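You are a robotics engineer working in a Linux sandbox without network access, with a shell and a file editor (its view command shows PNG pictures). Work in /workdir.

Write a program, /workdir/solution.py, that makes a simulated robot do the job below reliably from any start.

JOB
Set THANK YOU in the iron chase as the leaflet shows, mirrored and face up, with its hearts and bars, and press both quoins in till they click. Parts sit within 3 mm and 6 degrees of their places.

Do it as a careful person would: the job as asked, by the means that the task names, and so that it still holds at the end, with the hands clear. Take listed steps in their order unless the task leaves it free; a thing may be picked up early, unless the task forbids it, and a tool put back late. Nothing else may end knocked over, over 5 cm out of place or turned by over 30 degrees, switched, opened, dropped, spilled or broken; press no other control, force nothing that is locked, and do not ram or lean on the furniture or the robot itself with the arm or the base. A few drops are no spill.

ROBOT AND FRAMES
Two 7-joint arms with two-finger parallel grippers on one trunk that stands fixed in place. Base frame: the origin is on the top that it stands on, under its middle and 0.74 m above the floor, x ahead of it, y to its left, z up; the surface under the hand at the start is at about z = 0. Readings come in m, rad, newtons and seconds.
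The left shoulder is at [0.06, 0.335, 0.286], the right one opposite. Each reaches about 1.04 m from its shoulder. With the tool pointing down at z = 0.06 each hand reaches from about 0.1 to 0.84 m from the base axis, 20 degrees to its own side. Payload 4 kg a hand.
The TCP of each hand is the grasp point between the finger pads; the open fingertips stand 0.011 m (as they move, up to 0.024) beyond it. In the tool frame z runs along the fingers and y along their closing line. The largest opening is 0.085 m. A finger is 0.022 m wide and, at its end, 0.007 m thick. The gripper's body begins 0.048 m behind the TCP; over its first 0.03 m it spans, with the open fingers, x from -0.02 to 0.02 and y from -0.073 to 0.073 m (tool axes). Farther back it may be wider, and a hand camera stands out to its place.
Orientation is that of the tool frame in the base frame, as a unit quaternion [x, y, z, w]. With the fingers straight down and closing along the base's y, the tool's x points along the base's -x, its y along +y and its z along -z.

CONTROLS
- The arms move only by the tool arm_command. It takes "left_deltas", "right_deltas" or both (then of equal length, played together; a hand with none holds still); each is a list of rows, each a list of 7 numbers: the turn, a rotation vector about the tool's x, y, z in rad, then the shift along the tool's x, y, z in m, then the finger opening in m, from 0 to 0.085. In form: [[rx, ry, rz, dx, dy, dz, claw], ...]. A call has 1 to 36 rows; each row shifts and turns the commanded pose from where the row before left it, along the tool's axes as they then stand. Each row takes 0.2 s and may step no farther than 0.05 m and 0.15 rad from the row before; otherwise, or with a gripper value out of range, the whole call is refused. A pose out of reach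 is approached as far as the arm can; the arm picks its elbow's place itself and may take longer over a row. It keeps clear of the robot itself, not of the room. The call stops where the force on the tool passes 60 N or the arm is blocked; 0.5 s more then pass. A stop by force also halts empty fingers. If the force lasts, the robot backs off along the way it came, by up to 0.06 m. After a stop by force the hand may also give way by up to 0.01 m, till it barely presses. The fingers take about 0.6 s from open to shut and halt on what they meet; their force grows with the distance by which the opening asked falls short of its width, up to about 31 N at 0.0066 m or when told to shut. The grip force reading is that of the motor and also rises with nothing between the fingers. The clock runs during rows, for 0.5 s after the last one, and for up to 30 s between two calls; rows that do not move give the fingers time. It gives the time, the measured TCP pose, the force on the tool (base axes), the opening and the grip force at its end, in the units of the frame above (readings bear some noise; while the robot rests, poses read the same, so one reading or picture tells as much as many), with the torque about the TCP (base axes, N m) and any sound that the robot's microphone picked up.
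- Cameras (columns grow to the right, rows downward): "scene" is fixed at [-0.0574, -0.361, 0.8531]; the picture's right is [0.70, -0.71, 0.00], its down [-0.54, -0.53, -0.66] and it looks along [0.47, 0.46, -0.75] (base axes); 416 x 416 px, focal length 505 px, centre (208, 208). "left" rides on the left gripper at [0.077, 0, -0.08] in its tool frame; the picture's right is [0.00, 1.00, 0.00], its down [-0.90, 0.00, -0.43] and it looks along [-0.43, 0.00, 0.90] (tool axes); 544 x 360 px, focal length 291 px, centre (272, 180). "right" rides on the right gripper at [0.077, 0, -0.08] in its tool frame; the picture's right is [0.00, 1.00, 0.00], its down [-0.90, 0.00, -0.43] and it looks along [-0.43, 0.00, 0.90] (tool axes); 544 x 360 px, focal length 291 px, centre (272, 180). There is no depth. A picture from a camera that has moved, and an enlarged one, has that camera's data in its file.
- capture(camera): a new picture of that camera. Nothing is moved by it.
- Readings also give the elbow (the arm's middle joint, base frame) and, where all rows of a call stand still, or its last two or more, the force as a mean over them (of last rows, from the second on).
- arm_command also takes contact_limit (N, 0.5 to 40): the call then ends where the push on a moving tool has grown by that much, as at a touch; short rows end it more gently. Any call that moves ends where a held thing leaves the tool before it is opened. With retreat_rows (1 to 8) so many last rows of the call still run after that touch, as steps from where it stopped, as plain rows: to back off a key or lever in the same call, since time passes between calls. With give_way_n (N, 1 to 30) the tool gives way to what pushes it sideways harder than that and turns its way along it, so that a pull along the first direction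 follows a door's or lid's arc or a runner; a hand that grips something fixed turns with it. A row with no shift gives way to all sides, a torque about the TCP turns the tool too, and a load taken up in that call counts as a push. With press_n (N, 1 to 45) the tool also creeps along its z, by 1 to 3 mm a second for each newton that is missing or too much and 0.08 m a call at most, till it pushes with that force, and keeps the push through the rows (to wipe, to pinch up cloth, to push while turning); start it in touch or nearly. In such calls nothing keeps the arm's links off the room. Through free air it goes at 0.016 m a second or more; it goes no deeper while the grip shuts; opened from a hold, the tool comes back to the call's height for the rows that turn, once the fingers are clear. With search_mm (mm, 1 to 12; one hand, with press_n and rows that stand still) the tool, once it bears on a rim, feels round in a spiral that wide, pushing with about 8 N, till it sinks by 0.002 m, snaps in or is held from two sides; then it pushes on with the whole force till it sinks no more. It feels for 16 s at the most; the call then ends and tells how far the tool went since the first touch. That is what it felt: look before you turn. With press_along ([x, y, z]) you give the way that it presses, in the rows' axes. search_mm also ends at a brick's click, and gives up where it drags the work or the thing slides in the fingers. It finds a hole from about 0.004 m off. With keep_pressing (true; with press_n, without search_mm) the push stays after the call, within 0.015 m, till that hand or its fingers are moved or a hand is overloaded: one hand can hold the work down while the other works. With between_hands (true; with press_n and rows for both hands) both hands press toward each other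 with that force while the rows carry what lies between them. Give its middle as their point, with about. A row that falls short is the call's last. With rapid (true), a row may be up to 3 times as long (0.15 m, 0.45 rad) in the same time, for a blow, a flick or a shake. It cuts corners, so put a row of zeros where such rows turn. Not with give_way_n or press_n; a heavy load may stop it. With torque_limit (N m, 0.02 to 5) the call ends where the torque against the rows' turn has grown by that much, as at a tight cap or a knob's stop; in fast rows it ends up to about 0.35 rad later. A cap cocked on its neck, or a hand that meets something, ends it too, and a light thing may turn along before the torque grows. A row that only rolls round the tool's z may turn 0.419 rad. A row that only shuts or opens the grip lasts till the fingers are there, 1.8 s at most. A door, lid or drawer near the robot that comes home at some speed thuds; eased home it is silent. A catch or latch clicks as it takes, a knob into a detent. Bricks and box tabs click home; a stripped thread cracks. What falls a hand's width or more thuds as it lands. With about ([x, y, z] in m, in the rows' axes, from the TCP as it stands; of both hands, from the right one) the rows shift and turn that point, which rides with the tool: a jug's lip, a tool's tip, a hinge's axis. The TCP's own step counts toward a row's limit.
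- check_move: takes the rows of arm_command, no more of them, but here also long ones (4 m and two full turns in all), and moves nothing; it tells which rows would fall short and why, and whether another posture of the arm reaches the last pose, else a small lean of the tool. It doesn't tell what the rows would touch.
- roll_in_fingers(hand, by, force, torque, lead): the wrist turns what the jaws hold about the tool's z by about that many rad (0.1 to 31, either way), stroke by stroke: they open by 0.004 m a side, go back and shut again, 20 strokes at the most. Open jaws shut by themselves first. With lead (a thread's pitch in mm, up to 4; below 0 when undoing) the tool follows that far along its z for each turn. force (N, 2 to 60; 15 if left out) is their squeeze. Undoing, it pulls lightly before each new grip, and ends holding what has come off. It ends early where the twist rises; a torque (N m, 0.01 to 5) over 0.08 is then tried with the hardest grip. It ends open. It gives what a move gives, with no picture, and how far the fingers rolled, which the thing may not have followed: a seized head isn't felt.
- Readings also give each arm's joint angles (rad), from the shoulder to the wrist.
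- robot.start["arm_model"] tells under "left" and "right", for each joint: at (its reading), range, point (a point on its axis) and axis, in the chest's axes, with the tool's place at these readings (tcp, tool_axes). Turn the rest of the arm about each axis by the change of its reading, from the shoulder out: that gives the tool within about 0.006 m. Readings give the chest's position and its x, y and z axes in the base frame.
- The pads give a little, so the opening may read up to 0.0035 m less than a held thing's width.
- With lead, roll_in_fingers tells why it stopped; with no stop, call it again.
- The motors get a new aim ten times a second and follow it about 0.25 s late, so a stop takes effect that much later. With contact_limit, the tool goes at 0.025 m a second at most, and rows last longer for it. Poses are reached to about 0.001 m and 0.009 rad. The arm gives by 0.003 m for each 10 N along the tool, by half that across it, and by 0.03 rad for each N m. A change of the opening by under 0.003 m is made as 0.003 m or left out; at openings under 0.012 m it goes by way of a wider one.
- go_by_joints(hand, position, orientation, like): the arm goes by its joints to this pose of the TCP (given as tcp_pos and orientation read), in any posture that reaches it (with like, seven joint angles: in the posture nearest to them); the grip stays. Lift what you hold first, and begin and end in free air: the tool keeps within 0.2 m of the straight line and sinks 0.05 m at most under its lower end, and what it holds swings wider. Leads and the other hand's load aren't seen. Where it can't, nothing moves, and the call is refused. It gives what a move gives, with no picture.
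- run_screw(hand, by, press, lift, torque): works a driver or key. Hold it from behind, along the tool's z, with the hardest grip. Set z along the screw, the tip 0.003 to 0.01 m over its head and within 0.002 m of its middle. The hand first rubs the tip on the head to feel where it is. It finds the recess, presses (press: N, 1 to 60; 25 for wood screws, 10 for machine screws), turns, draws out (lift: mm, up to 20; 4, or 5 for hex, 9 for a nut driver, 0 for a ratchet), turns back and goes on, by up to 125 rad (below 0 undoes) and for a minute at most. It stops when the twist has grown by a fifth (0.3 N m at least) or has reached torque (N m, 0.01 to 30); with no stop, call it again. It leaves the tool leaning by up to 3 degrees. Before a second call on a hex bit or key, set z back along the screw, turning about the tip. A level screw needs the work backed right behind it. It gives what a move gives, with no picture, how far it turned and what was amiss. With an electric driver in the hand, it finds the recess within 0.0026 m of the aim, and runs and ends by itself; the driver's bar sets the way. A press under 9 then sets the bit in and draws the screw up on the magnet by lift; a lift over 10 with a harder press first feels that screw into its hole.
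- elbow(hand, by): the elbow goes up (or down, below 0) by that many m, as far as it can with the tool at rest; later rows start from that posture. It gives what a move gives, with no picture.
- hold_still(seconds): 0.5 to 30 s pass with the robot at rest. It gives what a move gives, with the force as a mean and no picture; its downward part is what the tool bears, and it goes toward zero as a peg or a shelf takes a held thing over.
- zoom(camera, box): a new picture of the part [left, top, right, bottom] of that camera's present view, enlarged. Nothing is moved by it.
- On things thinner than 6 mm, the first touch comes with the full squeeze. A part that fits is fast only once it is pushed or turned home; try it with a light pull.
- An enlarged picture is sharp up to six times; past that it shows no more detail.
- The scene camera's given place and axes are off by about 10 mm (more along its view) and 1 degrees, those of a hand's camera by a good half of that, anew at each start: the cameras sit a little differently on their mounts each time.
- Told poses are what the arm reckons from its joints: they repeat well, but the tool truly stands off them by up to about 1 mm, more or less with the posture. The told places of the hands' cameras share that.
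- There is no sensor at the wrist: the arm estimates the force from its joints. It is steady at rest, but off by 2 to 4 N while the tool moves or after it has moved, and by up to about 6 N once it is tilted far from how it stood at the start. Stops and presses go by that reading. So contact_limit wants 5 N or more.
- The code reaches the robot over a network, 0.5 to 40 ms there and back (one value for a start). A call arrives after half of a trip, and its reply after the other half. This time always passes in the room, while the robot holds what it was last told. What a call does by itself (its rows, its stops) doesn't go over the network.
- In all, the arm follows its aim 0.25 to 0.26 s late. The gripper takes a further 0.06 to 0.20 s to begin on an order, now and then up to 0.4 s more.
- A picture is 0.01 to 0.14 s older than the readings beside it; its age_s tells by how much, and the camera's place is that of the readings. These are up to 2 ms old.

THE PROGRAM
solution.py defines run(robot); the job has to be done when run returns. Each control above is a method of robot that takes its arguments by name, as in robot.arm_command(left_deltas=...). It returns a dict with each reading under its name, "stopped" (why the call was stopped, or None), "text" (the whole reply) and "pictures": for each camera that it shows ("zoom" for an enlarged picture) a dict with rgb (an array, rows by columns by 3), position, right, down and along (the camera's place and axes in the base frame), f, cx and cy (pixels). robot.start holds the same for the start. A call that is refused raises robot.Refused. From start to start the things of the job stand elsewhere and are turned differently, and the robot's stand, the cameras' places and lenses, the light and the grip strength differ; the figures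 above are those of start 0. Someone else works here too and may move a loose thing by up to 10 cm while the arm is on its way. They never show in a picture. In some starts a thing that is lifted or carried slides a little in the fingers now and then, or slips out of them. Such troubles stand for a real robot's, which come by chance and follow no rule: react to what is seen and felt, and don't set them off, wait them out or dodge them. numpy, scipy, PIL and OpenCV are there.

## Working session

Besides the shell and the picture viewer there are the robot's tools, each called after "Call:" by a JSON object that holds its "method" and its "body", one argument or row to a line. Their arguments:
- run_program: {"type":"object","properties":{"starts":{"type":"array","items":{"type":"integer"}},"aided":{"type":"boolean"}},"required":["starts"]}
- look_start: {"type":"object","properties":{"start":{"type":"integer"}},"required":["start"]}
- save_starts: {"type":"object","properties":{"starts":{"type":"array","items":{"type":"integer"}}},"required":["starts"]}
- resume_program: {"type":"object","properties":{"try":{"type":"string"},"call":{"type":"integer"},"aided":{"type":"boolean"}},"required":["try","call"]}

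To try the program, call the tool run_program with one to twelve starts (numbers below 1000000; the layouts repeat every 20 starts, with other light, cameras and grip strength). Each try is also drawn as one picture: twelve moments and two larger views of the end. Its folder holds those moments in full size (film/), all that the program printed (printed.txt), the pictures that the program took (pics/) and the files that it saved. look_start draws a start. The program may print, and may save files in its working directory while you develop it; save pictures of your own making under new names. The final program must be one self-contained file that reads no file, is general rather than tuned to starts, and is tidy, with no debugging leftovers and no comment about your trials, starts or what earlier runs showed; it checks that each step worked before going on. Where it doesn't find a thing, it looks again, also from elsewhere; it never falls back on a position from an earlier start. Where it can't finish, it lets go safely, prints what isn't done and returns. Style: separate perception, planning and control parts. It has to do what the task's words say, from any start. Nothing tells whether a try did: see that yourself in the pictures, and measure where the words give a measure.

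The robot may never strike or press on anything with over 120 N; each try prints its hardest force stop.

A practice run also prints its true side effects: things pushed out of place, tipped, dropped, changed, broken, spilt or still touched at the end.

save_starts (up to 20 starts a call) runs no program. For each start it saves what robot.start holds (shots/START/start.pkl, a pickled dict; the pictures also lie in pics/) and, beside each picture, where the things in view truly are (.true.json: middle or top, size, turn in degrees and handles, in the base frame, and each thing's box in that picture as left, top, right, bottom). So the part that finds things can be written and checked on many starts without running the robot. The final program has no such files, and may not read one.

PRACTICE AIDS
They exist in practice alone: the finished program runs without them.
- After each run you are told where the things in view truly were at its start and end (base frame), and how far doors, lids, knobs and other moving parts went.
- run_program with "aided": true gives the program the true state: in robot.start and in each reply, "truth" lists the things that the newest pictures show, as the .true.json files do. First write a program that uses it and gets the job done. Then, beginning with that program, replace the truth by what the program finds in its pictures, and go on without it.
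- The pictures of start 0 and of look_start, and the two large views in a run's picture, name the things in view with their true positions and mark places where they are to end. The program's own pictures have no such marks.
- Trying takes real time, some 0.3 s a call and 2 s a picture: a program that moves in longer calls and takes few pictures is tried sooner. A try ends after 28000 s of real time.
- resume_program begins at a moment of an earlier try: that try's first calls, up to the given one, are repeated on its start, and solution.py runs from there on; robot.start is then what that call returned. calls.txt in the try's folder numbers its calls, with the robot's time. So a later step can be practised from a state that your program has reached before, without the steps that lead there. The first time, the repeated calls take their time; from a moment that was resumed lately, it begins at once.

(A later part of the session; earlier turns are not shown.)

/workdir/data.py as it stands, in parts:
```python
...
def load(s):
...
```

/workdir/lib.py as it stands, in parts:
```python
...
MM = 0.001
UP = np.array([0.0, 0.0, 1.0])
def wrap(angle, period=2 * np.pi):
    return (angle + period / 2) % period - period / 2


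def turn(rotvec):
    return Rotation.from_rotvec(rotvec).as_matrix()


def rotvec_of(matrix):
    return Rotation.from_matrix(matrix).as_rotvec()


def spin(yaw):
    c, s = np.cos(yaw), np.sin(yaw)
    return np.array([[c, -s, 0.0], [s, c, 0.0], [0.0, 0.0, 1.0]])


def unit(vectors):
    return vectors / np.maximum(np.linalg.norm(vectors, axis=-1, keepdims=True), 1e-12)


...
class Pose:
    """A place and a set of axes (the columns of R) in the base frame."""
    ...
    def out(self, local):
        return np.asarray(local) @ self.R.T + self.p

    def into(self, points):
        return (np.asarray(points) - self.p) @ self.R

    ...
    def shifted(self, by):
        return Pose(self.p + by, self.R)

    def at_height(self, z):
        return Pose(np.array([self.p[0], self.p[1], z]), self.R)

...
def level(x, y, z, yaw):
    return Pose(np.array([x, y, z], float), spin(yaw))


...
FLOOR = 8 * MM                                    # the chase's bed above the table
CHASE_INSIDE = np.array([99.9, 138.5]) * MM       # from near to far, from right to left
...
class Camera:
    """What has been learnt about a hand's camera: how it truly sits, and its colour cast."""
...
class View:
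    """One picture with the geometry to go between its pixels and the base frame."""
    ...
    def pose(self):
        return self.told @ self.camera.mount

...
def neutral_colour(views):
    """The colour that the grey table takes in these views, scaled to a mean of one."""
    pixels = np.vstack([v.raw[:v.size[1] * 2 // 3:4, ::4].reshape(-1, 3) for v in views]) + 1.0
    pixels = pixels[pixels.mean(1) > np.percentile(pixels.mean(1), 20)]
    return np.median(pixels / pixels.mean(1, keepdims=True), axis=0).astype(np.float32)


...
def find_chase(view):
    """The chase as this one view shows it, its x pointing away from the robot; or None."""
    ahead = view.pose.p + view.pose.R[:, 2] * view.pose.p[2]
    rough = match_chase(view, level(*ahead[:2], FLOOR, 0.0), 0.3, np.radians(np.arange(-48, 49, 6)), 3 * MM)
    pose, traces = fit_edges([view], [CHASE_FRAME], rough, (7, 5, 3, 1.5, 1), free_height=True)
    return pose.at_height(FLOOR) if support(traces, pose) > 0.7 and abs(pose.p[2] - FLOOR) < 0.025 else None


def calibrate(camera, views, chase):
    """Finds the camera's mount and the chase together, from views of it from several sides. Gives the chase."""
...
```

View /workdir/v/b.png

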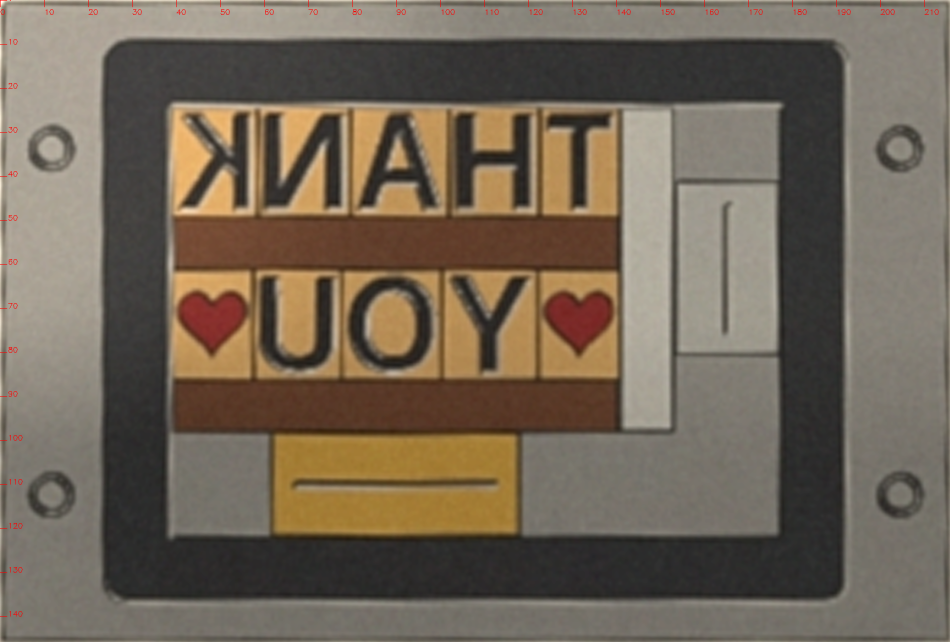

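```bash
cd /workdir; python -c "
import pickle,numpy as np
np.set_printoptions(precision=4,suppress=True)
s=pickle.load(open('shots/11/start.pkl','rb'))
print(s.keys())
for h in('left','right'):
  for k,v in s['arm_model'][h].items(): print(h,k,np.array(v).tolist())
"; cat base.py; cat runs/006_start11/printed.txt | tail -20
```

```text
dict_keys(['stopped', 'text', 'time', 'left_tcp_pos', 'left_orientation', 'left_contact_force', 'left_torque', 'left_gripper_width', 'left_gripper_force', 'left_joint angles', 'left_elbow', 'right_tcp_pos', 'right_orientation', 'right_contact_force', 'right_torque', 'right_gripper_width', 'right_gripper_force', 'right_joint angles', 'right_elbow', 'chest position', 'chest axes', 'pictures', 'arm_model'])
left at [-0.07156, 0.30037, -0.6819, 1.47044, 0.18867, 1.43763, 2.52741]
left range [[-3.05433, 3.05433], [-2.19911, 2.19911], [-3.05433, 3.05433], [0.03491, 2.53073], [-3.05433, 3.05433], [-2.04204, 2.04204], [-3.05433, 3.05433]]
left point [[0.06, 0.33, -0.1283], [0.0596, 0.3354, 0.0], [0.1213, 0.3462, 0.201], [0.1799, 0.3454, 0.4031], [0.3453, 0.2213, 0.3766], [0.4311, 0.1607, 0.3626], [0.4309, 0.1605, 0.1951]]
left axis [[0.0, 0.0, -1.0], [-0.0716, 0.9974, 0.0], [0.2952, 0.0212, 0.9552], [0.545, 0.8174, -0.1865], [0.8104, -0.5706, -0.1328], [0.5756, 0.8177, -0.0006], [-0.0004, -0.0005, -1.0]]
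left slides [False, False, False, False, False, False, False]
left tcp [0.4308, 0.1604, 0.0531]
left tool_axes [[-1.0, -0.0009, 0.0004], [-0.0009, 1.0, -0.0005], [-0.0004, -0.0005, -1.0]]
right at [-0.13142, 0.32742, -0.76341, 1.53606, 0.22881, 1.36956, 2.48919]
right range [[-3.05433, 3.05433], [-2.19911, 2.19911], [-3.05433, 3.05433], [0.03491, 2.53073], [-3.05433, 3.05433], [-2.04204, 2.04204], [-3.05433, 3.05433]]
right point [[0.06, -0.33, -0.1283], [0.0593, -0.3353, 0.0], [0.1255, -0.3505, 0.1992], [0.1891, -0.3543, 0.3999], [0.348, -0.2254, 0.3597], [0.4305, -0.1623, 0.3386], [0.4304, -0.1621, 0.1712]]
right axis [[0.0, 0.0, 1.0], [0.131, 0.9914, 0.0], [-0.3189, 0.0421, -0.9469], [-0.5543, 0.8021, 0.2224], [-0.7794, -0.5939, 0.1993], [-0.6061, 0.7954, 0.0001], [-0.0004, -0.0004, 1.0]]
right slides [False, False, False, False, False, False, False]
right tcp [0.4305, -0.162, 0.0291]
right tool_axes [[-1.0, 0.0013, -0.0004], [0.0013, 1.0, 0.0004], [0.0004, 0.0004, -1.0]]
import numpy as np, cv2, pickle
from scipy.spatial.transform import Rotation as Rot

def down(yaw=0.0, pitch=0.0):
    """tool down; yaw about base z; pitch about tool y"""
    R0 = np.array([[-1,0,0],[0,1,0],[0,0,-1.]])
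    return Rot.from_euler('z', yaw).as_matrix() @ R0 @ Rot.from_euler('y', pitch).as_matrix()

class Arm:
    def __init__(s, robot, name):
        s.robot=robot; s.n=name; s.update(robot.start); s.claw=0.085; s.cp=s.p.copy(); s.cR=s.R.copy()
    def update(s, r):
        s.p=np.array(r[s.n+'_tcp_pos']); s.R=Rot.from_quat(r[s.n+'_orientation']).as_matrix(); s.r=r
    def rows(s,p,R,claw,step=0.045,turn=0.14,p0=None,R0=None):
        p0=s.p if p0 is None else p0; R0=s.R if R0 is None else R0
        rv=Rot.from_matrix(R0.T@R).as_rotvec()
        n=max(1,int(np.ceil(max(np.linalg.norm(p-p0)/step,np.linalg.norm(rv)/turn))))
        out=[];Rc=R0.copy();d=Rot.from_rotvec(rv/n).as_matrix()
        for i in range(n):
            out.append([*map(float,rv/n),*map(float,Rc.T@((p-p0)/n)),float(claw)]);Rc=Rc@d
        return out
    def go(s,p,R,claw=None,step=0.045,turn=0.14,**kw):
        if claw is not None: s.claw=claw
        rows=s.rows(np.array(p,float),R,s.claw,step,turn,s.cp,s.cR); s.cp=np.array(p,float); s.cR=R
        for i in range(0,len(rows),36):
            r=s.robot.arm_command(**{s.n+'_deltas':rows[i:i+36]},**kw)
            s.update(r)
        if r['stopped']: print(r['stopped']); s.cp=s.p.copy()
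        return r

def proj(pic,P):
    d=np.array(P)-pic['position']
    return np.array([pic['cx']+pic['f']*d@pic['right']/(d@pic['along']),pic['cy']+pic['f']*d@pic['down']/(d@pic['along'])])
def zoom_at(robot,cam,pic,P,z):
    u,v=proj(pic,P); h,w=pic['rgb'].shape[:2]
    u=np.clip(u,w/z/2,w-w/z/2);v=np.clip(v,h/z/2,h-h/z/2)
    return robot.zoom(camera=cam,box=[float(u-w/z/2),float(v-h/z/2),float(u+w/z/2),float(v+h/z/2)])
CAM=np.array([0.077,0,-0.08]); ALONG=np.array([-0.4305,0,0.9026])
def aim(P,dist,yaw,pitch):
    R=down(yaw,pitch)
    return np.array(P)-R@ALONG*dist-R@CAM,R
[0.3505, -0.1, 0.1] [ 0.1 -0.3  0.3] [ 1.4  1.4 -2. ] [0.365, 0.496, -0.405, 2.044, 0.309, 0.66, 0.602] [1.4, 1.3, -1.3]
[0.35, -0.1, 0.1] [ 0.6 -0.3  0.1] [ 1.4  1.4 -2. ] [0.365, 0.497, -0.405, 2.044, 0.307, 0.66, 0.602] [1.4, 1.3, -1.1]
[0.35, -0.099, 0.1] [-0.6 -0.2 -0.1] [ 1.4  1.4 -2. ] [0.368, 0.497, -0.405, 2.044, 0.309, 0.66, 0.599] [1.1, 0.0, -1.1]
[0.35, -0.098, 0.1] [-0.4  0.1  0.1] [ 1.4  1.4 -2. ] [0.372, 0.497, -0.405, 2.042, 0.309, 0.66, 0.597] [0.4, 0.6, -1.0]
[0.35, -0.097, 0.1] [-0.3 -0.1 -0.1] [ 1.4  1.4 -2. ] [0.374, 0.499, -0.405, 2.04, 0.309, 0.661, 0.593] [1.2, 0.4, -1.1]
[0.35, -0.096, 0.1] [-0.5  0.1  0. ] [ 1.4  1.4 -2. ] [0.377, 0.501, -0.405, 2.039, 0.309, 0.661, 0.592] [0.8, 0.1, -1.7]
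[0.35, -0.1, 0.15] [-0.4 -0.1  0. ] [-0.   2.8 -2. ] [0.316, 0.398, -0.461, 1.984, 0.237, 0.808, 0.665] [-0.5, 0.3, -1.3]
[0.35, -0.1, 0.1] [ 0.1  0.3 -1.2] [ 2.8  0.  -2. ] [0.365, 0.501, -0.407, 2.044, 0.311, 0.658, 0.599] [-0.1, 0.9, -0.4]
[0.35, -0.1, 0.1] [ 0.1  0.1 -0.4] [ 1.4  1.4 -2. ] [0.365, 0.497, -0.407, 2.046, 0.311, 0.658, 0.599] [-0.8, 1.5, -0.9]
[0.3, -0.3, 0.15] [-0.2  0.3 -0.9] [3.8 2.3 1.5] [0.065, 0.106, -0.056, 2.36, 0.005, 0.674, 0.016] [0.1, 0.0, 0.0]
[0.35, -0.1, 0.12] [ 0.   0.1 -0.9] [ 1.4 -4.2 -4.9] [0.354, 0.459, -0.422, 2.019, 0.281, 0.723, 0.625] [0.0, -0.5, -0.1]
[0.35, -0.1, 0.1] [ 0.   0.5 -0.3] [ 1.4 -4.2 -0.6] [0.375, 0.497, -0.398, 2.042, 0.309, 0.661, 0.597] [0.2, -0.7, -0.6]
[0.37, -0.1, 0.1] [ 0.2 -0.3 -0.2] [ 1.4 -4.2 -0.6] [0.347, 0.524, -0.396, 1.991, 0.311, 0.688, 0.634] [-0.6, 0.0, -1.1]
[0.35, -0.1, 0.15] [0.1 0.3 0.1] [-1.4 -1.4 -2. ] [0.325, 0.398, -0.454, 1.981, 0.241, 0.813, 0.66] [0.6, 0.0, -1.2]
[0.35, -0.1, 0.1] [-0.1  0.2 -0.8] [ 2.8 -2.8 -0.6] [0.372, 0.501, -0.403, 2.04, 0.311, 0.663, 0.595] [1.0, 0.3, -0.2]
[0.35, -0.1, 0.1] [ 0.   0.  -0.4] [ 1.4 -4.2 -0.6] [0.37, 0.497, -0.403, 2.042, 0.312, 0.661, 0.595] [1.0, 0.6, -0.6]
[0.3, -0.3, 0.15] [-0.4  0.3 -0.8] [ 1.6  6.1 -0.6] [0.066, 0.105, -0.054, 2.363, 0.005, 0.668, 0.017] [-0.3, 0.4, -0.3]
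[0.35, -0.1, 0.12] [ 0.1  0.9 -1.1] [ 2.8  0.  -0.6] [0.353, 0.459, -0.422, 2.019, 0.276, 0.719, 0.627] [-0.2, 0.2, -1.6]
[0.35, -0.1, 0.1] [-0.3  0.  -1. ] [1.4 1.4 3.6] [0.372, 0.497, -0.398, 2.047, 0.304, 0.653, 0.599] [0.4, 0.6, -0.4]
[0.37, -0.1, 0.1] [ 0.1 -0.4 -0.9] [1.4 1.4 3.6] [0.344, 0.522, -0.396, 1.995, 0.305, 0.681, 0.635] [-1.1, 0.8, -2.0]
```

```bash
cd /workdir; cat > ctl.py <<'EOF'

DOWN = np.diag([-1.0, 1.0, -1.0])
WRIST = 0.31
CAMERA = np.array([0.077, 0.0, -0.08])
ALONG = unit(np.array([-0.43, 0.0, 0.9]))
OPEN = 0.085
def tip_reach(opening):
    return float(np.interp(opening, [0, 0.012, 0.025, 0.04, 0.06, 0.085], [0.0238, 0.0242, 0.024, 0.0225, 0.019, 0.011]))
def tool_axes(yaw, pitch=0.0):
    return spin(yaw) @ DOWN @ turn([0, pitch, 0])
def lean_and_yaw(R):
    axis = np.cross(UP, -R[:, 2])
    lean = unit(axis) * np.arctan2(np.linalg.norm(axis), -R[2, 2])
    flat = turn(-lean) @ R @ DOWN
    return lean, np.arctan2(flat[1, 0], flat[0, 0])
def sight(P,dist,yaw,pitch,slide=(0,0,0)):
    R=tool_axes(yaw,pitch);return Pose(np.array(P)+slide-R@(ALONG*dist+CAMERA),R)

@dataclass(frozen=True)
class Leg:
    goal: Pose = None
    opening: float = None
    stride: float = 0.04
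    rest: int = 0

class Arm:
    def __init__(self, robot, side):
        self.robot, self.side, self.camera = robot, side, Camera()
        self.sign = 1 if side == "left" else -1
        self.base = np.array(robot.start["arm_model"][side]["point"][0][:2])
        self.note(robot.start)
        self.aim, self.opening = self.pose, OPEN
    def note(self, reply):
        self.reply = reply
        self.pose = Pose(np.array(reply[self.side + "_tcp_pos"]), Rotation.from_quat(reply[self.side + "_orientation"]).as_matrix())
        self.joints = np.array(reply[self.side + "_joint angles"])
        self.width = reply[self.side + "_gripper_width"]
        self.force = np.array(reply[self.side + "_contact_force"])
    def bearing(self, pose):
        away = pose.out([0, 0, -WRIST])[:2] - self.base
        return np.arctan2(away[1], away[0])
    def twist(self, pose):
        return wrap(lean_and_yaw(pose.R)[1] - self.bearing(pose) - np.pi)
    def rows(self, legs):
        rows, here, opening = [], self.aim, self.opening
        wrist = -self.sign * self.joints[6]
        twist = wrist + wrap(self.twist(here) - wrist)
        for leg in legs:
            start, goal = here, leg.goal or here
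            opening = opening if leg.opening is None else leg.opening
            (lean0, yaw0), (lean1, yaw1) = lean_and_yaw(start.R), lean_and_yaw(goal.R)
            swing = wrap(yaw1 - yaw0)
            if abs(swing) > 0.2 or np.linalg.norm(goal.p - start.p) > 0.06:
                swing = self.twist(goal) - twist + wrap(self.bearing(goal) - self.bearing(start))
            twist += swing - wrap(self.bearing(goal) - self.bearing(start))
            count = int(max(np.linalg.norm(goal.p - start.p) / leg.stride, np.hypot(swing, np.linalg.norm(lean1 - lean0)) / 0.135)) + 1
            for k in np.arange(1, count + 1) / count:
                there = Pose(start.p + k * (goal.p - start.p), turn(lean0 + k * (lean1 - lean0)) @ spin(yaw0 + k * swing) @ DOWN)
                rows.append([*rotvec_of(here.R.T @ there.R), *here.into(there.p), opening])
                here = there
            rows += [[0] * 6 + [opening]] * leg.rest
        return np.round(rows, 7).tolist(), here, opening
    def move(self, *legs, **options):
        rows, aim, opening = self.rows([leg if isinstance(leg, Leg) else Leg(leg) for leg in legs])
        for first in range(0, len(rows), 36):
            self.note(self.robot.arm_command(**{self.side + "_deltas": rows[first:first + 36]}, **options))
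            if self.reply["stopped"]:
                break
        self.opening = opening
        arrived = not self.reply["stopped"] and np.linalg.norm(self.pose.p - aim.p) < 0.004
        self.aim = aim if arrived else self.pose
        if not arrived and not options: print('SHORT',self.side,aim.p,self.pose.p,self.reply['stopped'],self.joints)
        return arrived
    def look(self, box=None):
        reply = self.robot.capture(camera=self.side) if box is None else self.robot.zoom(camera=self.side, box=[float(b) for b in box])
        self.seen = reply.get('truth')
        return View(reply["pictures"][self.side if box is None else "zoom"], self.camera)

def calibrate_arm(A, chase):
    sg=A.sign;V=[]
    for x,y in[(0.3,0.12),(0.3,-0.02)]:
        A.move(Leg(Pose(np.array([x,sg*y,0.3]),tool_axes(sg*np.pi/2,0.3)),rest=2));v=A.look()
        c=find_chase(v)
        if c: V.append(v);chase=chase or c
    for yaw,pitch,dist in[(1.57,-0.1,0.25),(1.57,0.45,0.27),(3.14,0.3,0.27),(4.4,0.1,0.25),(1.0,0.2,0.25)]:
        A.move(Leg(sight(chase.p,dist,sg*yaw,pitch,spin(sg*yaw)@[0.02,0,0]),rest=2));V.append(A.look())
    A.camera.white=neutral_colour(V)
    A.chase=calibrate(A.camera,V,chase)
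    park(A)
    return A.chase
def park(A):
    A.move(A.aim.at_height(max(0.2,A.aim.p[2])),Pose(np.array([0.34,A.sign*0.42,0.3]),tool_axes(A.sign*np.pi/2)))
EOF
cat > ex2.py <<'EOF'
np.set_printoptions(precision=1,suppress=True,linewidth=200)
def run(robot):
    T=robot.start['truth']
    import json
    L=Arm(robot,'left');R=Arm(robot,'right')
    park(L);park(R)
    chase=calibrate_arm(R,None);calibrate_arm(L,chase)
    print(L.chase.p*1000,R.chase.p*1000,np.degrees([L.chase.yaw,R.chase.yaw]))
    A=L
    # corner frame: x = to the right (-y), y = far ; origin far-left corner
    C=A.chase@level(CHASE_INSIDE[0]/2,CHASE_INSIDE[1]/2,0,-np.pi/2)
    def at(u,v,h,yaw,w=0): return Pose(C.out([u*MM,-v*MM,h*MM+tip_reach(w)]),C.R@tool_axes(yaw))
    def rel(A): p=C.into(A.pose.p)*1000; return np.array([p[0],-p[1],p[2]-tip_reach(A.width)*1000])
    def touch(g,lim=6):
        A.move(Leg(g,stride=0.002),contact_limit=lim);return rel(A),A.force,(A.reply['stopped'] or 'none')[:18]
    # finger shape: closed, push against far wall with the broad face at several tip heights
    for h in (2,4,6,8,10):
        A.move(Leg(at(70,20,40,np.pi),0.0,rest=2),Leg(at(70,20,h,np.pi),stride=0.015,rest=1))
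        print('broad',h,*touch(at(70,2,h,np.pi)))
        A.move(at(70,20,h,np.pi))
    for h in (2,6,10):
        A.move(Leg(at(20,50,40,np.pi),0.0,rest=2),Leg(at(20,50,h,np.pi),stride=0.015,rest=1))
        print('narrow',h,*touch(at(5,50,h,np.pi)))
        A.move(at(20,50,h,np.pi))
    for h in (2,4,6,8,10):
        A.move(Leg(at(70,28,40,np.pi),0.016,rest=2),Leg(at(70,28,h,np.pi),stride=0.015,rest=1))
        print('broad16',h,A.width,*touch(at(70,10,h,np.pi)))
        A.move(at(70,28,h,np.pi))
    A.move(Leg(at(70,50,8,np.pi),0.0,rest=2));print('floor',*touch(at(70,50,-4,np.pi)))
    A.move(at(70,50,30,np.pi));A.move(Leg(at(70,80,30,np.pi)),Leg(at(70,80,6,np.pi),rest=1));print('near',*touch(at(70,100,6,np.pi)))
    A.move(at(70,80,6,np.pi));A.move(Leg(at(120,50,6,np.pi),rest=1));print('right',*touch(at(135,50,6,np.pi)))
    A.move(at(120,50,6,np.pi),at(120,50,40,np.pi))
EOF
cat lib.py ctl.py ex2.py > solution.py
```

```text
(no output)
```

Call:
{"method": "run_program", "body": {
  "starts": [11],
  "aided": true
}}

```text
start 11: the program ran to its end; ended at 139 s after 80 calls; force stops 0; side effects: none; picture: runs/009_start11/film.png
truly, at the start (base frame, m): letter k block middle [0.447, 0.093, 0.017], turned 29.0 degrees; letter n block middle [0.204, 0.079, 0.012], turned -109.0 degrees; letter a block middle [0.131, -0.018, 0.012], turned -5.0 degrees; letter h block middle [0.203, 0.33, 0.012], turned -108.0 degrees; letter t block middle [0.504, 0.32, 0.012], turned -27.0 degrees; heart block middle [0.088, 0.073, 0.012], turned 23.0 degrees; letter u block middle [0.233, -0.075, 0.012], turned 43.0 degrees; letter o block middle [0.335, 0.099, 0.017], turned -171.0 degrees; letter y block middle [0.313, 0.037, 0.017],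 turned -120.0 degrees; heart block middle [0.269, 0.144, 0.017], turned -20.0 degrees; long bar middle [0.159, -0.237, 0.008], turned 149.0 degrees; long bar middle [0.247, -0.341, 0.013], turned -83.0 degrees; side bar middle [0.514, -0.412, 0.008], turned -69.0 degrees; short steel quoin middle [0.136, -0.456, 0.01], turned -17.0 degrees; long brass quoin middle [0.221, -0.16, 0.01], turned 155.0 degrees; type forme leaflet middle [0.599, -0.111, 0.133], turned -89.0 degrees
truly, at the end (base frame, m): letter k block middle [0.447, 0.093, 0.017], turned 29.0 degrees; letter n block middle [0.204, 0.079, 0.012], turned -109.0 degrees; letter a block middle [0.131, -0.018, 0.012], turned -5.0 degrees; heart block middle [0.088, 0.073, 0.012], turned 23.0 degrees; letter u block middle [0.233, -0.075, 0.012], turned 43.0 degrees; letter o block middle [0.335, 0.099, 0.017], turned -171.0 degrees; letter y block middle [0.313, 0.037, 0.017], turned -120.0 degrees; heart block middle [0.269, 0.144, 0.017], turned -20.0 degrees; long bar middle [0.159, -0.237, 0.008], turned 149.0 degrees; long bar middle [0.247, -0.341, 0.013], turned -83.0 degrees; side bar middle [0.514, -0.412, 0.008], turned -69.0 degrees; short steel quoin middle [0.136, -0.456, 0.01], turned -17.0 degrees; long brass quoin middle [0.221, -0.16, 0.01], turned 155.0 degrees; bar tray middle [0.338, -0.4, 0.005], turned -90.0 degrees; type forme leaflet middle [0.599, -0.111, 0.133], turned -89.0 degrees; wood type tray middle [0.355, 0.128, 0.005], turned -88.0 degrees
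[ 347.1 -129.7    8. ] [ 347.5 -130.1    8. ] [ 0.3 -0. ]
broad 2 [70.  11.   3.2] [-1.1  1.3  0.7] stopped in row 9 (
broad 4 [69.8 10.4  4.2] [-1.1  0.8  1.1] stopped in row 8 (
broad 6 [70.3  5.4  6.2] [-2.7  0.7  1.8] stopped in row 10 
broad 8 [69.8  5.5  7.8] [-2.2  0.2  0.7] stopped in row 10 
broad 10 [70.5  5.2 10.1] [-4.7  1.2  0.8] none
narrow 2 [11.3 49.7  2.2] [-0.5  1.   1.6] stopped in row 8 (
narrow 6 [11.5 50.3  5.4] [-0.4  0.2  1.3] stopped in row 8 (
narrow 10 [11.8 50.4 10.2] [-1.9 -1.2  0.9] stopped in row 7 (
broad16 2 0.0161 [69.4 19.9  1.8] [-3.2  0.2  1. ] stopped in row 8 (
broad16 4 0.0161 [70.5 10.8  3.7] [-4.   1.   2.3] none
broad16 6 0.0161 [70.5 15.8  5.8] [-2.6  0.9  1.1] stopped in row 9 (
broad16 8 0.0161 [69.5 10.6  7. ] [-3.2  0.4  2.2] none
broad16 10 0.0161 [69.9 10.2  9.1] [-3.  2.  1.] none
floor [70.6 49.2  0.1] [-0.8  1.8  1.9] stopped in row 7 (
near [69.2 93.   6.5] [0.  0.6 0.5] stopped in row 11 
right [127.6  50.2   4.9] [-0.6  1.5  0.9] stopped in row 8 (
```

```bash
cd /workdir; cat > ex3.py <<'EOF'
np.set_printoptions(precision=1,suppress=True,linewidth=200)
H=25.4
def layout():
    out=[]
    def row(names,v):
        u=0
        for n,w in names: out.append((n,u+w/2,v+H/2,0,w,H));u+=w
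    row([('letter k block',20),('letter n block',21),('letter a block',22),('letter h block',20),('letter t block',18)],0)
    out.append(('long bar',50.5,H+6,0,101,12))
    row([('heart block',18),('letter u block',20),('letter o block',22),('letter y block',22),('heart block',18)],H+12)
    out.append(('long bar',50.5,2*H+18,0,101,12))
    out.append(('side bar',107,37.5,np.pi/2,12,75))
    out.append(('long brass quoin',51.4,(2*H+24+99.9)/2,0,56,23))
    out.append(('short steel quoin',(113+138.5)/2,38,0,23,40))
    return out
def run(robot):
    T=list(robot.start['truth'])
    L=Arm(robot,'left');R=Arm(robot,'right')
    park(L);park(R)
    chase=calibrate_arm(R,None);calibrate_arm(L,chase)
    last=None
    for name,u,v,yaw,du,dv in layout():
        t=[t for t in T if t['name']==name][0];T.remove(t)
        P=level(*t['centre'][:2],t['foot_top_z'][0],np.radians(t['yaw']))
        A=L if P.p[1]>0 else R
        if np.linalg.norm(P.p[:2]-A.base)<0.23: A=R if A is L else L
        if last and last is not A: park(last)
        last=A
        C=A.chase@level(CHASE_INSIDE[0]/2,CHASE_INSIDE[1]/2,0,-np.pi/2)
        def rel(): p=C.into(A.pose.p)*1000; return np.array([p[0],-p[1],p[2]-tip_reach(A.width)*1000])
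        def show(tag):
            A.look();k=[x for x in A.seen if x['name']==name]
            if k:
                k=min(k,key=lambda x:np.linalg.norm(np.array(x['centre'])-A.pose.p))
                print('   ',tag,'hand',A.pose.into(k['centre'])*1000,'chase',C.into(k['centre'])*1000,round(np.degrees(wrap(np.radians(k['yaw'])-C.yaw)),1),k['tilt'],round(A.width*1000,1))
        # grasp: (tool yaw in part frame, offset in part frame, tip height, width)
        if 'block' in name: gy,off,h,w,su,sv=0,(0,0),9.5,H,5,11
        elif name=='long bar': gy,off,h,w,su,sv=0,(50.5-2,0),4,12,16,3
        elif name=='side bar': gy,off,h,w,su,sv=np.pi/2,(0,0),7,75,7,9.5
        elif 'brass' in name: gy,off,h,w,su,sv=np.pi/2,(0,0),13,56,0,0
        else: gy,off,h,w,su,sv=0,(0,0),13,40,0,0
        best=None
        for flip in(0,np.pi):
          for sym in((0,) if 'block' in name else (0,np.pi)):
            G=Pose(np.array([off[0]*MM,off[1]*MM,h*MM+tip_reach(w*MM)]),tool_axes(gy+flip))
            pick=P@level(0,0,0,sym)@G;place=C@level((u+su)*MM,-(v+sv)*MM,0,yaw)@G
            c=max(abs(A.twist(pick)),abs(A.twist(place)))
            if best is None or c<best[0]: best=(c,pick,place)
        c,pick,place=best
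        print(name,A.side,'twist',round(c,2))
        wide=min(OPEN,w*MM+0.014)
        A.move(Leg(pick.at_height(0.15),wide),Leg(pick.shifted(UP*0.035),rest=1),Leg(pick,stride=0.012,rest=1))
        A.move(Leg(None,max(0,w*MM-0.012),rest=2))
        show('gripped')
        A.move(Leg(pick.at_height(place.p[2]+0.04),stride=0.02));show('lifted')
        A.move(Leg(place.shifted(UP*0.04),rest=1));show('carried')
        A.move(Leg(place.shifted(UP*0.024),stride=0.01))
        ok=A.move(Leg(place.shifted(UP*-0.003),stride=0.003),contact_limit=5)
        print('    down',rel(),A.force,A.reply['stopped']);show('down')
        def slide(d,dist):
            A.move(Leg(A.aim.shifted(C.R@np.array(d)*dist*MM),stride=0.003),contact_limit=5);print('    slide',d,rel(),A.force,bool(A.reply['stopped']))
        if name=='long bar':
            A.move(A.aim.shifted(UP*0.001));slide([0,1,0],sv+1.5)
        A.move(Leg(None,w*MM+0.004,rest=2),Leg(A.aim.shifted(UP*0.028),stride=0.012))
        show('released')
        tool=place.R
        def push(uu,vv,hh,d,dist,R=tool):
            s=Pose(C.out([uu*MM,-vv*MM,hh*MM+tip_reach(0)]),R)
            A.move(Leg(s.at_height(FLOOR+0.03+tip_reach(0)),0.0,rest=2),Leg(s,stride=0.008,rest=1))
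            slide(d,dist)
            A.move(Leg(A.aim.shifted(C.R@np.array(d)*-0.003)),Leg(A.aim.shifted(C.R@np.array(d)*-0.003).at_height(FLOOR+0.03+tip_reach(0)),stride=0.012))
        if 'block' in name:
            push(max(u+su,13.5),v+sv+H/2+14.5,7.5,[0,1,0],sv+2.5+2.5)
            push(u+su+du/2+11+3.5,v+3,7.5,[-1,0,0],su+3.5+2.5)
        elif name=='long bar':
            R2=min([C.R@tool_axes(np.pi/2),C.R@tool_axes(-np.pi/2)],key=lambda R:abs(A.twist(Pose(place.p,R))))
            push((101+su+138.5)/2,v+3,9.5,[-1,0,0],(su+138.5-101)/2-6.2+2.5,R2)
        elif name=='side bar':
            push(u+su,(75+sv+99.9)/2,9.5,[0,1,0],(sv+99.9-75)/2-6.2+2.5)
            R2=min([C.R@tool_axes(np.pi/2),C.R@tool_axes(-np.pi/2)],key=lambda R:abs(A.twist(Pose(place.p,R))))
            push((113+su+138.5)/2,v,9.5,[-1,0,0],(su+138.5-113)/2-6.2+2.5,R2)
        else:
            top=Pose(C.out([u*MM,-v*MM,0.036+tip_reach(0)]),tool)
            A.move(Leg(top,0.0,rest=2))
            for lim in(6,12,20,30):
                A.move(Leg(top.shifted(UP*-0.03),stride=0.002),contact_limit=lim);print('    press',lim,rel(),A.force,A.reply['text'][-250:] if lim==30 else [ (k,A.reply[k]) for k in A.reply if 'sound' in k or 'hear' in k])
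            A.move(top)
        A.move(Leg(A.aim.shifted(UP*0.03),rest=1));show('end')
    A.move(Leg(sight(A.chase.p,0.25,A.sign*np.pi/2,0.44),OPEN,rest=2));A.look();A.look([136,90,408,270]);park(A)
EOF
cat lib.py ctl.py ex3.py > solution.py
```

```text
(no output)
```

Call:
{"method": "run_program", "body": {
  "starts": [11],
  "aided": true
}}

```text
start 11: the program ran to its end; ended at 475 s after 340 calls; force stops 0; side effects: none; picture: runs/010_start11/film.png
truly, at the start (base frame, m): letter k block middle [0.447, 0.093, 0.017], turned 29.0 degrees; letter n block middle [0.204, 0.079, 0.012], turned -109.0 degrees; letter a block middle [0.131, -0.018, 0.012], turned -5.0 degrees; letter h block middle [0.203, 0.33, 0.012], turned -108.0 degrees; letter t block middle [0.504, 0.32, 0.012], turned -27.0 degrees; heart block middle [0.088, 0.073, 0.012], turned 23.0 degrees; letter u block middle [0.233, -0.075, 0.012], turned 43.0 degrees; letter o block middle [0.335, 0.099, 0.017], turned -171.0 degrees; letter y block middle [0.313, 0.037, 0.017], turned -120.0 degrees; heart block middle [0.269, 0.144, 0.017], turned -20.0 degrees; long bar middle [0.159, -0.237, 0.008], turned 149.0 degrees; long bar middle [0.247, -0.341, 0.013], turned -83.0 degrees; side bar middle [0.514, -0.412, 0.008], turned -69.0 degrees; short steel quoin middle [0.136, -0.456, 0.01], turned -17.0 degrees; long brass quoin middle [0.221, -0.16, 0.01], turned 155.0 degrees; type forme leaflet middle [0.599, -0.111, 0.133], turned -89.0 degrees
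truly, at the end (base frame, m): letter k block middle [0.416, -0.024, 0.018], turned -104.0 degrees; letter n block middle [0.385, -0.087, 0.02], turned -90.0 degrees; letter a block middle [0.385, -0.109, 0.02], turned -90.0 degrees; letter h block middle [0.385, -0.13, 0.02], turned -90.0 degrees; letter t block middle [0.385, -0.149, 0.02], turned -90.0 degrees; heart block middle [0.341, -0.07, 0.02], turned -90.0 degrees; letter u block middle [0.191, -0.021, 0.012], turned 42.0 degrees; letter o block middle [0.347, -0.106, 0.02], turned -90.0 degrees; letter y block middle [0.347, -0.128, 0.02], turned -90.0 degrees; heart block middle [0.347, -0.148, 0.02], turned -90.0 degrees; long bar middle [0.366, -0.111, 0.016], turned 90.0 degrees; long bar middle [0.247, -0.341, 0.013], turned -83.0 degrees; side bar middle [0.36, -0.168, 0.016], turned -1.0 degrees; short steel quoin middle [0.136, -0.456, 0.01], turned -17.0 degrees; long brass quoin middle [0.31, -0.112, 0.018], turned 90.0 degrees; axle nut middle [0.338, 0.441, 0.012], turned -90.0 degrees
18.5  37.3   9.7] [ 0.7 -2.9 -0.2] False
    end hand [ -0.1 -11.9  75.8] chase [107.2 -37.4   8. ] 90.0 0 0.0
long brass quoin right twist 0.72
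    gripped hand [-0.7  0.2 23. ] chase [  99.1 -176.4    2. ] -115.0 0 55.9
    lifted hand [-0.4  0.4 23.1] chase [ 100.1 -176.4   50. ] -115.0 0 55.9
    carried hand [ 0.2  0.3 23.6] chase [ 51.1 -87.3  49. ] 180.0 0 55.9
    down [51.  86.9 14.9] [0.1 0.7 0.1] stopped in row 10 (right hand): the force on the tool changed by as much as was asked; the commanded pose now lies on the row's line, as far along as the tool got
    down hand [-0.4  0.2 23.6] chase [ 51.1 -87.3  11. ] 180.0 0 55.9
    released hand [ 0.1  0.3 51.5] chase [ 51.1 -87.3  11. ] 180.0 0 60.5
    press 6 [51.6 87.7 21.4] [-0.1  0.   0.6] []
    press 12 [51.4 87.7 21.4] [0.  0.3 1. ] []
    press 20 [51.3 87.4 20.9] [-0.1  0.8  0. ] [('heard', 'snap')]
    press 30 [51.  87.5 20.4] [1.2 0.8 2.4] 0.0001, -0.0001, 0.2858]
chest axes: [[1.0, 0.0, 0.0], [0.0, 1.0, 0.0], [0.0, 0.0, 1.0]]
stopped in row 8 (right hand): the force on the tool changed by as much as was asked; the commanded pose now lies on the row's line, as far along as the tool got
    end hand [ 0.  -0.9 79.4] chase [ 51.1 -87.3  10. ] 180.0 0 0.0
short steel quoin left twist 1.18
SHORT left [ 0.1 -0.5  0. ] [ 0.2 -0.3  0.2] None [ 1.4  0.9 -0.1  0.8  0.1  1.4 -0.9]
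    gripped hand [ 45.2 149.2 169.4] chase [ 393.8 -263.6    2. ] 72.5 0 27.6
SHORT left [ 0.1 -0.5  0.1] [ 0.2 -0.3  0.2] None [ 1.4  0.9 -0.1  0.8  0.1  1.4 -0.9]
    lifted hand [ 45.2 149.2 169.5] chase [ 393.8 -263.6    2. ] 72.5 0 27.6
    carried hand [269.6 224.3  74.2] chase [ 393.8 -263.6    2. ] 72.5 0 27.6
    down [124.7  39.2   8.5] [1.3 0.6 1.6] None
    down hand [269.4 224.1  30.9] chase [ 393.8 -263.6    2. ] 72.5 0 27.6
    released hand [269.2 224.8  59.4] chase [ 393.8 -263.6    2. ] 72.5 0 44.9
    press 6 [124.6  39.   14.9] [1.8 0.7 0.7] []
    press 12 [129.9  38.9  14. ] [1.7 0.5 1.1] []
    press 20 [129.4  38.9  11.9] [-1.5 -4.3  7.9] []
    press 30 [129.5  38.8  11.9] [-2.  -3.6 16.7] , 1.88, 0.01, 1.253, 1.887]
right_elbow: [0.0521, -0.3299, 0.7069]
left joints allow a turn about the tool's z of: [3.142, -4.189]
chest position: [0.0001, -0.0001, 0.2858]
chest axes: [[1.0, 0.0, 0.0002], [0.0, 1.0, -0.0001], [-0.0002, 0.0001, 1.0]]
SHORT left [ 0.4 -0.2  0.1] [ 0.4 -0.2  0.1] None [ 0.9  1.  -0.3  1.2  0.3  1.   0.3]
    end hand [276.3 228.   71.6] chase [ 393.8 -263.6    2. ] 72.5 0 0.0
```

```bash
cd /workdir; cut -c1-150 runs/010_start11/printed.txt | head -120
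```

```text
letter k block left twist 1.06
    gripped hand [-2.1  0.1 23.7] chase [-151.6   50.9    9. ] 118.5 0 25.7
    lifted hand [-1.4  0.7 24.3] chase [-151.6   50.9   50. ] 118.5 0 25.7
SHORT left [ 0.4 -0.1  0.1] [ 0.4 -0.   0.1] stopped in row 12 (left hand): the held thing left the tool; the commanded pose is now the measured one [
    carried hand [  6.8 -23.4  64.6] chase [-35.8  20.   10. ] -14.5 90 13.2
    down [14.9 23.8  5.7] [-0.9  0.   2.3] None
    down hand [-50.7 -43.8  19.9] chase [-35.8  20.   10. ] -14.5 90 13.2
    released hand [-51.2 -43.1  48.2] chase [-35.8  20.   10. ] -14.5 90 29.3
    slide [0, 1, 0] [15.1 34.3  6.9] [0.  0.5 1.3] False
    slide [-1, 0, 0] [28.2 14.9  7.3] [-2.3 -0.8  1.2] False
    end hand [-67.3 -35.4  73.2] chase [-35.8  20.   10. ] -14.5 90 0.0
letter n block left twist 0.85
    gripped hand [ 0.   0.4 20.6] chase [-140.6 -191.2    4. ] -19.5 0 25.2
    lifted hand [-0.7  0.3 20.7] chase [-140.6 -191.2   52. ] -19.5 0 25.2
    carried hand [ 0.1 -0.3 20.5] chase [ 35.8 -23.6  52. ] -0.5 0 25.2
    down [36.  23.6  8.4] [-1.2 -0.4  2. ] stopped in row 10 (left hand): the force on the tool changed by as much as was asked; the commanded pose no
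    down hand [-0.2 -0.1 20.4] chase [ 35.8 -23.6  12. ] -0.5 0 25.2
    released hand [ 0.8 -0.  48.1] chase [ 35.8 -23.6  12. ] -0.5 0 29.3
    slide [0, 1, 0] [35.6 36.7  7.1] [-2.8  0.5  1.8] True
    slide [-1, 0, 0] [48.6 15.1  7.2] [-1.7  0.4  1.7] False
    end hand [-25.2  -3.4  72.5] chase [ 26.9 -11.5  12. ] -0.5 0 0.0
letter a block right twist 1.71
    gripped hand [-0.6 -0.1 20.8] chase [ -41.9 -266.3    4. ] 84.0 1 25.7
    lifted hand [-0.6 -0.4 21. ] chase [ -41.9 -266.3   52. ] 84.0 1 25.7
    carried hand [-1.2 -0.4 20.9] chase [ 59.2 -24.3  52. ] -0.0 1 25.7
    down [57.6 24.7  9.1] [0.7 0.6 0. ] stopped in row 10 (right hand): the force on the tool changed by as much as was asked; the commanded pose now 
    down hand [-0.5 -0.6 21. ] chase [ 58.2 -25.3  12. ] -0.0 0 25.7
    released hand [-0.9 -0.1 49. ] chase [ 58.2 -24.3  12. ] -0.0 0 29.3
    slide [0, 1, 0] [56.6 36.9  7.4] [-2.8 -0.1  1.2] False
    slide [-1, 0, 0] [71.5 15.5  6.5] [ 0.6  0.3 -1.2] False
    end hand [25.1  3.1 71.1] chase [ 49.2 -12.3  12. ] -0.0 0 0.0
letter h block right twist 1.02
    gripped hand [-2.1  0.1 23.3] chase [-389.9 -193.3    4. ] -18.0 1 25.7
    lifted hand [-2.   0.6 23.4] chase [-389.9 -192.3   52. ] -18.0 1 25.7
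    carried hand [-2.5 -0.5 23.6] chase [ 80.2 -24.4  49. ] -0.0 1 25.7
    down [77.7 23.6 11.5] [-0.9  0.6 -0.1] stopped in row 10 (right hand): the force on the tool changed by as much as was asked; the commanded pose n
    down hand [-2.7 -0.8 23.4] chase [ 80.2 -24.4  12. ] -0.0 1 25.7
    released hand [-3.2 -0.6 51. ] chase [ 80.2 -24.4  12. ] -0.0 0 29.3
    slide [0, 1, 0] [77.4 37.3  7.3] [-3.9 -0.1  1.5] False
    slide [-1, 0, 0] [90.9 15.3  7.1] [-0.4 -0.5 -0.2] False
    end hand [24.   3.2 71.2] chase [ 70.2 -12.4  12. ] -0.0 0 0.0
letter t block left twist 0.56
    gripped hand [-1.2 -0.5 20.3] chase [-380.1  110.8    4. ] 62.5 1 25.7
    lifted hand [-1.2 -0.3 20.7] chase [-380.1  110.8   52. ] 62.5 1 25.7
    carried hand [-1.6 -0.  20.7] chase [ 94.8 -22.1  53. ] 0.5 1 25.7
    down [96.9 21.8  8.2] [-1.5  0.3  4.2] None
    down hand [-1.2  0.3 20.2] chase [ 95.8 -22.1  12. ] 0.5 1 25.2
    released hand [-0.5 -0.3 46.6] chase [ 95.8 -22.1  12. ] -0.5 0 29.3
    slide [0, 1, 0] [96.4 37.1  7.5] [-1.5  0.7  1.1] True
    slide [-1, 0, 0] [109.5  14.9   7.4] [-0.4  0.7  0.5] False
    end hand [-23.4  -4.   71.9] chase [ 88.9 -12.1  12. ] -0.5 0 0.0
long bar left twist 0.8
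    gripped hand [-49.7  -0.6  18.8] chase [ 175.  -238.8    0. ] -121.5 0 12.0
    lifted hand [-49.9   0.   19.4] chase [ 175.  -239.8   48. ] -121.5 0 12.0
    carried hand [-50.   -0.8  18.9] chase [ 64.7 -33.9  49. ] 179.5 0 12.0
    down [114.9  34.6   3.1] [-1.4  1.4  3.7] None
    down hand [-50.3  -0.1  19. ] chase [ 64.7 -34.9   8. ] 179.5 0 12.0
    slide [0, 1, 0] [115.2  30.6   2.8] [-1.   1.6  3.6] False
    released hand [-49.4   1.5  46.1] chase [ 65.8 -30.9   8. ] -179.5 0 16.1
    slide [-1, 0, 0] [107.3  34.7  10.7] [-0.1 -0.3  0.3] True
    end hand [  3.3 -59.8  75.4] chase [ 50.8 -30.7   8. ] -179.5 0 0.0
heart block left twist 1.86
    gripped hand [ 0.8  0.1 21.8] chase [-135.5 -307.2    4. ] 112.5 0 25.7
    lifted hand [ 0.8  0.2 22. ] chase [-135.5 -307.2   52. ] 112.5 0 25.7
    carried hand [ 0.9  0.6 22.3] chase [ 14.5 -61.4  51. ] 0.5 1 25.7
    down [13.7 61.1 10. ] [-1.1  1.3  0.5] stopped in row 10 (left hand): the force on the tool changed by as much as was asked; the commanded pose no
    down hand [ 0.9  0.3 21.9] chase [ 14.5 -61.4  12. ] 0.5 1 25.7
    released hand [ 1.4  0.7 49.9] chase [ 14.5 -61.4  12. ] 0.5 0 29.3
    slide [0, 1, 0] [14.4 73.3  7.3] [-3.6 -0.2  1.7] False
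    slide [-1, 0, 0] [30.  53.1  7.5] [-1.4 -0.4  1. ] True
    end hand [-22.8  -4.3  71.9] chase [  9.6 -48.4  12. ] -0.5 0 0.0
letter u block right twist 2.28
    gripped hand [  6.2 -67.1  21. ] chase [ -39.9 -206.3    4. ] 132.0 0 12.7
    lifted hand [  6.5 -66.9  68.2] chase [ -39.9 -206.3    4. ] 132.0 0 12.7
    carried hand [-72.5 145.1  68. ] chase [ -39.9 -206.3    4. ] 132.0 0 12.7
    down [32.9 61.4  5. ] [ 0.7  0.8 -1.1] None
    down hand [-72.3 145.1  25.2] chase [ -39.9 -206.3    4. ] 132.0 0 12.7
    released hand [-72.2 144.8  53.6] chase [ -39.9 -206.3    4. ] 132.0 0 30.0
    slide [0, 1, 0] [32.5 72.3  6.2] [-0.2 -0.2 -1.9] False
    slide [-1, 0, 0] [46.  53.2  6. ] [-0.2  0.2 -0.5] False
    end hand [-88.2 153.8  78.2] chase [ -39.9 -206.3    4. ] 132.0 0 0.0
letter o block left twist 2.29
    gripped hand [-0.5  0.1 21. ] chase [-160.5  -60.     9. ] -81.5 0 25.7
    lifted hand [-0.   0.3 21.1] chase [-160.5  -60.    52. ] -81.5 0 25.7
    carried hand [-0.5  0.5 21.8] chase [ 53.5 -61.8  51. ] 0.5 0 25.7
    down [53.7 61.3  9.3] [-0.3  1.5  0.9] stopped in row 10 (left hand): the force on the tool changed by as much as was asked; the commanded pose no
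    down hand [-0.2  0.4 21.2] chase [ 53.5 -61.8  12. ] 0.5 0 25.7
    released hand [-0.   0.7 49. ] chase [ 53.5 -61.8  12. ] -0.5 0 29.3
    slide [0, 1, 0] [54.2 74.2  7. ] [-1.7  1.3 -0.3] True
    slide [-1, 0, 0] [68.  52.2  7.6] [-0.6  0.8  0.9] False
    end hand [-25.6  -4.6  72.5] chase [ 45.6 -48.7  12. ] 0.5 0 0.0
letter y block left twist 1.24
    gripped hand [ 0.4 -0.4 21.2] chase [-97.7 -82.5   9. ] -30.5 0 25.2
    lifted hand [ 0.4 -0.1 21.4] chase [-97.7 -82.5  52. ] -30.5 0 25.2
    carried hand [-0.1 -0.3 22. ] chase [ 75.5 -60.9  51. ] 0.5 0 25.2
    down [75.9 61.1  9. ] [-0.1 -0.9  1.5] stopped in row 10 (left hand): the force on the tool changed by as much as was asked; the commanded pose no
    down hand [ 0.5 -0.2 21. ] chase [ 76.5 -61.   12. ] 0.5 0 25.2
    released hand [ 0.5  0.3 49.1] chase [ 76.5 -61.   12. ] -0.5 0 29.3
    slide [0, 1, 0] [75.9 74.3  7.7] [-0.2  0.8  1.4] True
    slide [-1, 0, 0] [90.1 52.9  6.6] [-0.5  1.1  0.5] False
    end hand [-25.   -4.4  71.4] chase [ 68.6 -48.9  12. ] -0.5 0 0.0
heart block left twist 0.51
    gripped hand [ 1.2  0.4 20.6] chase [-205.  -125.6    9. ] 68.5 0 25.7
    lifted hand [ 1.3 -0.1 21. ] chase [-205.  -125.6   52. ] 68.5 0 25.7
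    carried hand [ 1.2 -0.3 20.6] chase [ 97.5 -61.1  52. ] -0.5 0 25.7
    down [95.5 61.3  8.6] [ 0.5 -0.2  1.2] stopped in row 10 (left hand): the force on the tool changed by as much as was asked; the commanded pose no
    down hand [ 1.  -0.2 20.5] chase [ 96.5 -61.1  12. ] -0.5 0 25.7
    released hand [ 1.4 -0.3 48.2] chase [ 96.5 -61.1  12. ] -0.5 0 29.3
    slide [0, 1, 0] [96.2 73.8  7.3] [-3.8 -1.8  2. ] False
    slide [-1, 0, 0] [108.1  53.    6.9] [ 0.3  1.9 -0.1] False
    end hand [-23.9  -4.   71.2] chase [ 87.6 -49.   12. ] -0.5 0 0.0
long bar left twist 0.48
SHORT left [ 0.3 -0.4  0. ] [ 0.3 -0.3  0.1] None [ 1.2  1.1 -0.2  0.6  0.1  1.4  0.2]
    gripped hand [ 27.3  40.  115.9] chase [ 279.8 -151.6    5. ] 6.5 0 0.0
SHORT left [ 0.3 -0.4  0.1] [ 0.3 -0.3  0.1] None [ 1.2  1.1 -0.2  0.6  0.1  1.4  0.2]
    lifted hand [ 26.   39.5 115.5] chase [ 279.8 -151.6    5. ] 6.5 0 0.0
    carried hand [-64.4 -40.2  60.2] chase [ 50.8 -30.7   8. ] 179.5 0 0.0
    down [114.8  71.1   1.4] [0.5 1.9 1. ] None
    down hand [-64.  -40.5  17.2] chase [ 50.8 -30.7   8. ] 179.5 0 0.0
    slide [0, 1, 0] [115.3  66.9   2.5] [ 0.3  0.9 -0.6] False
```

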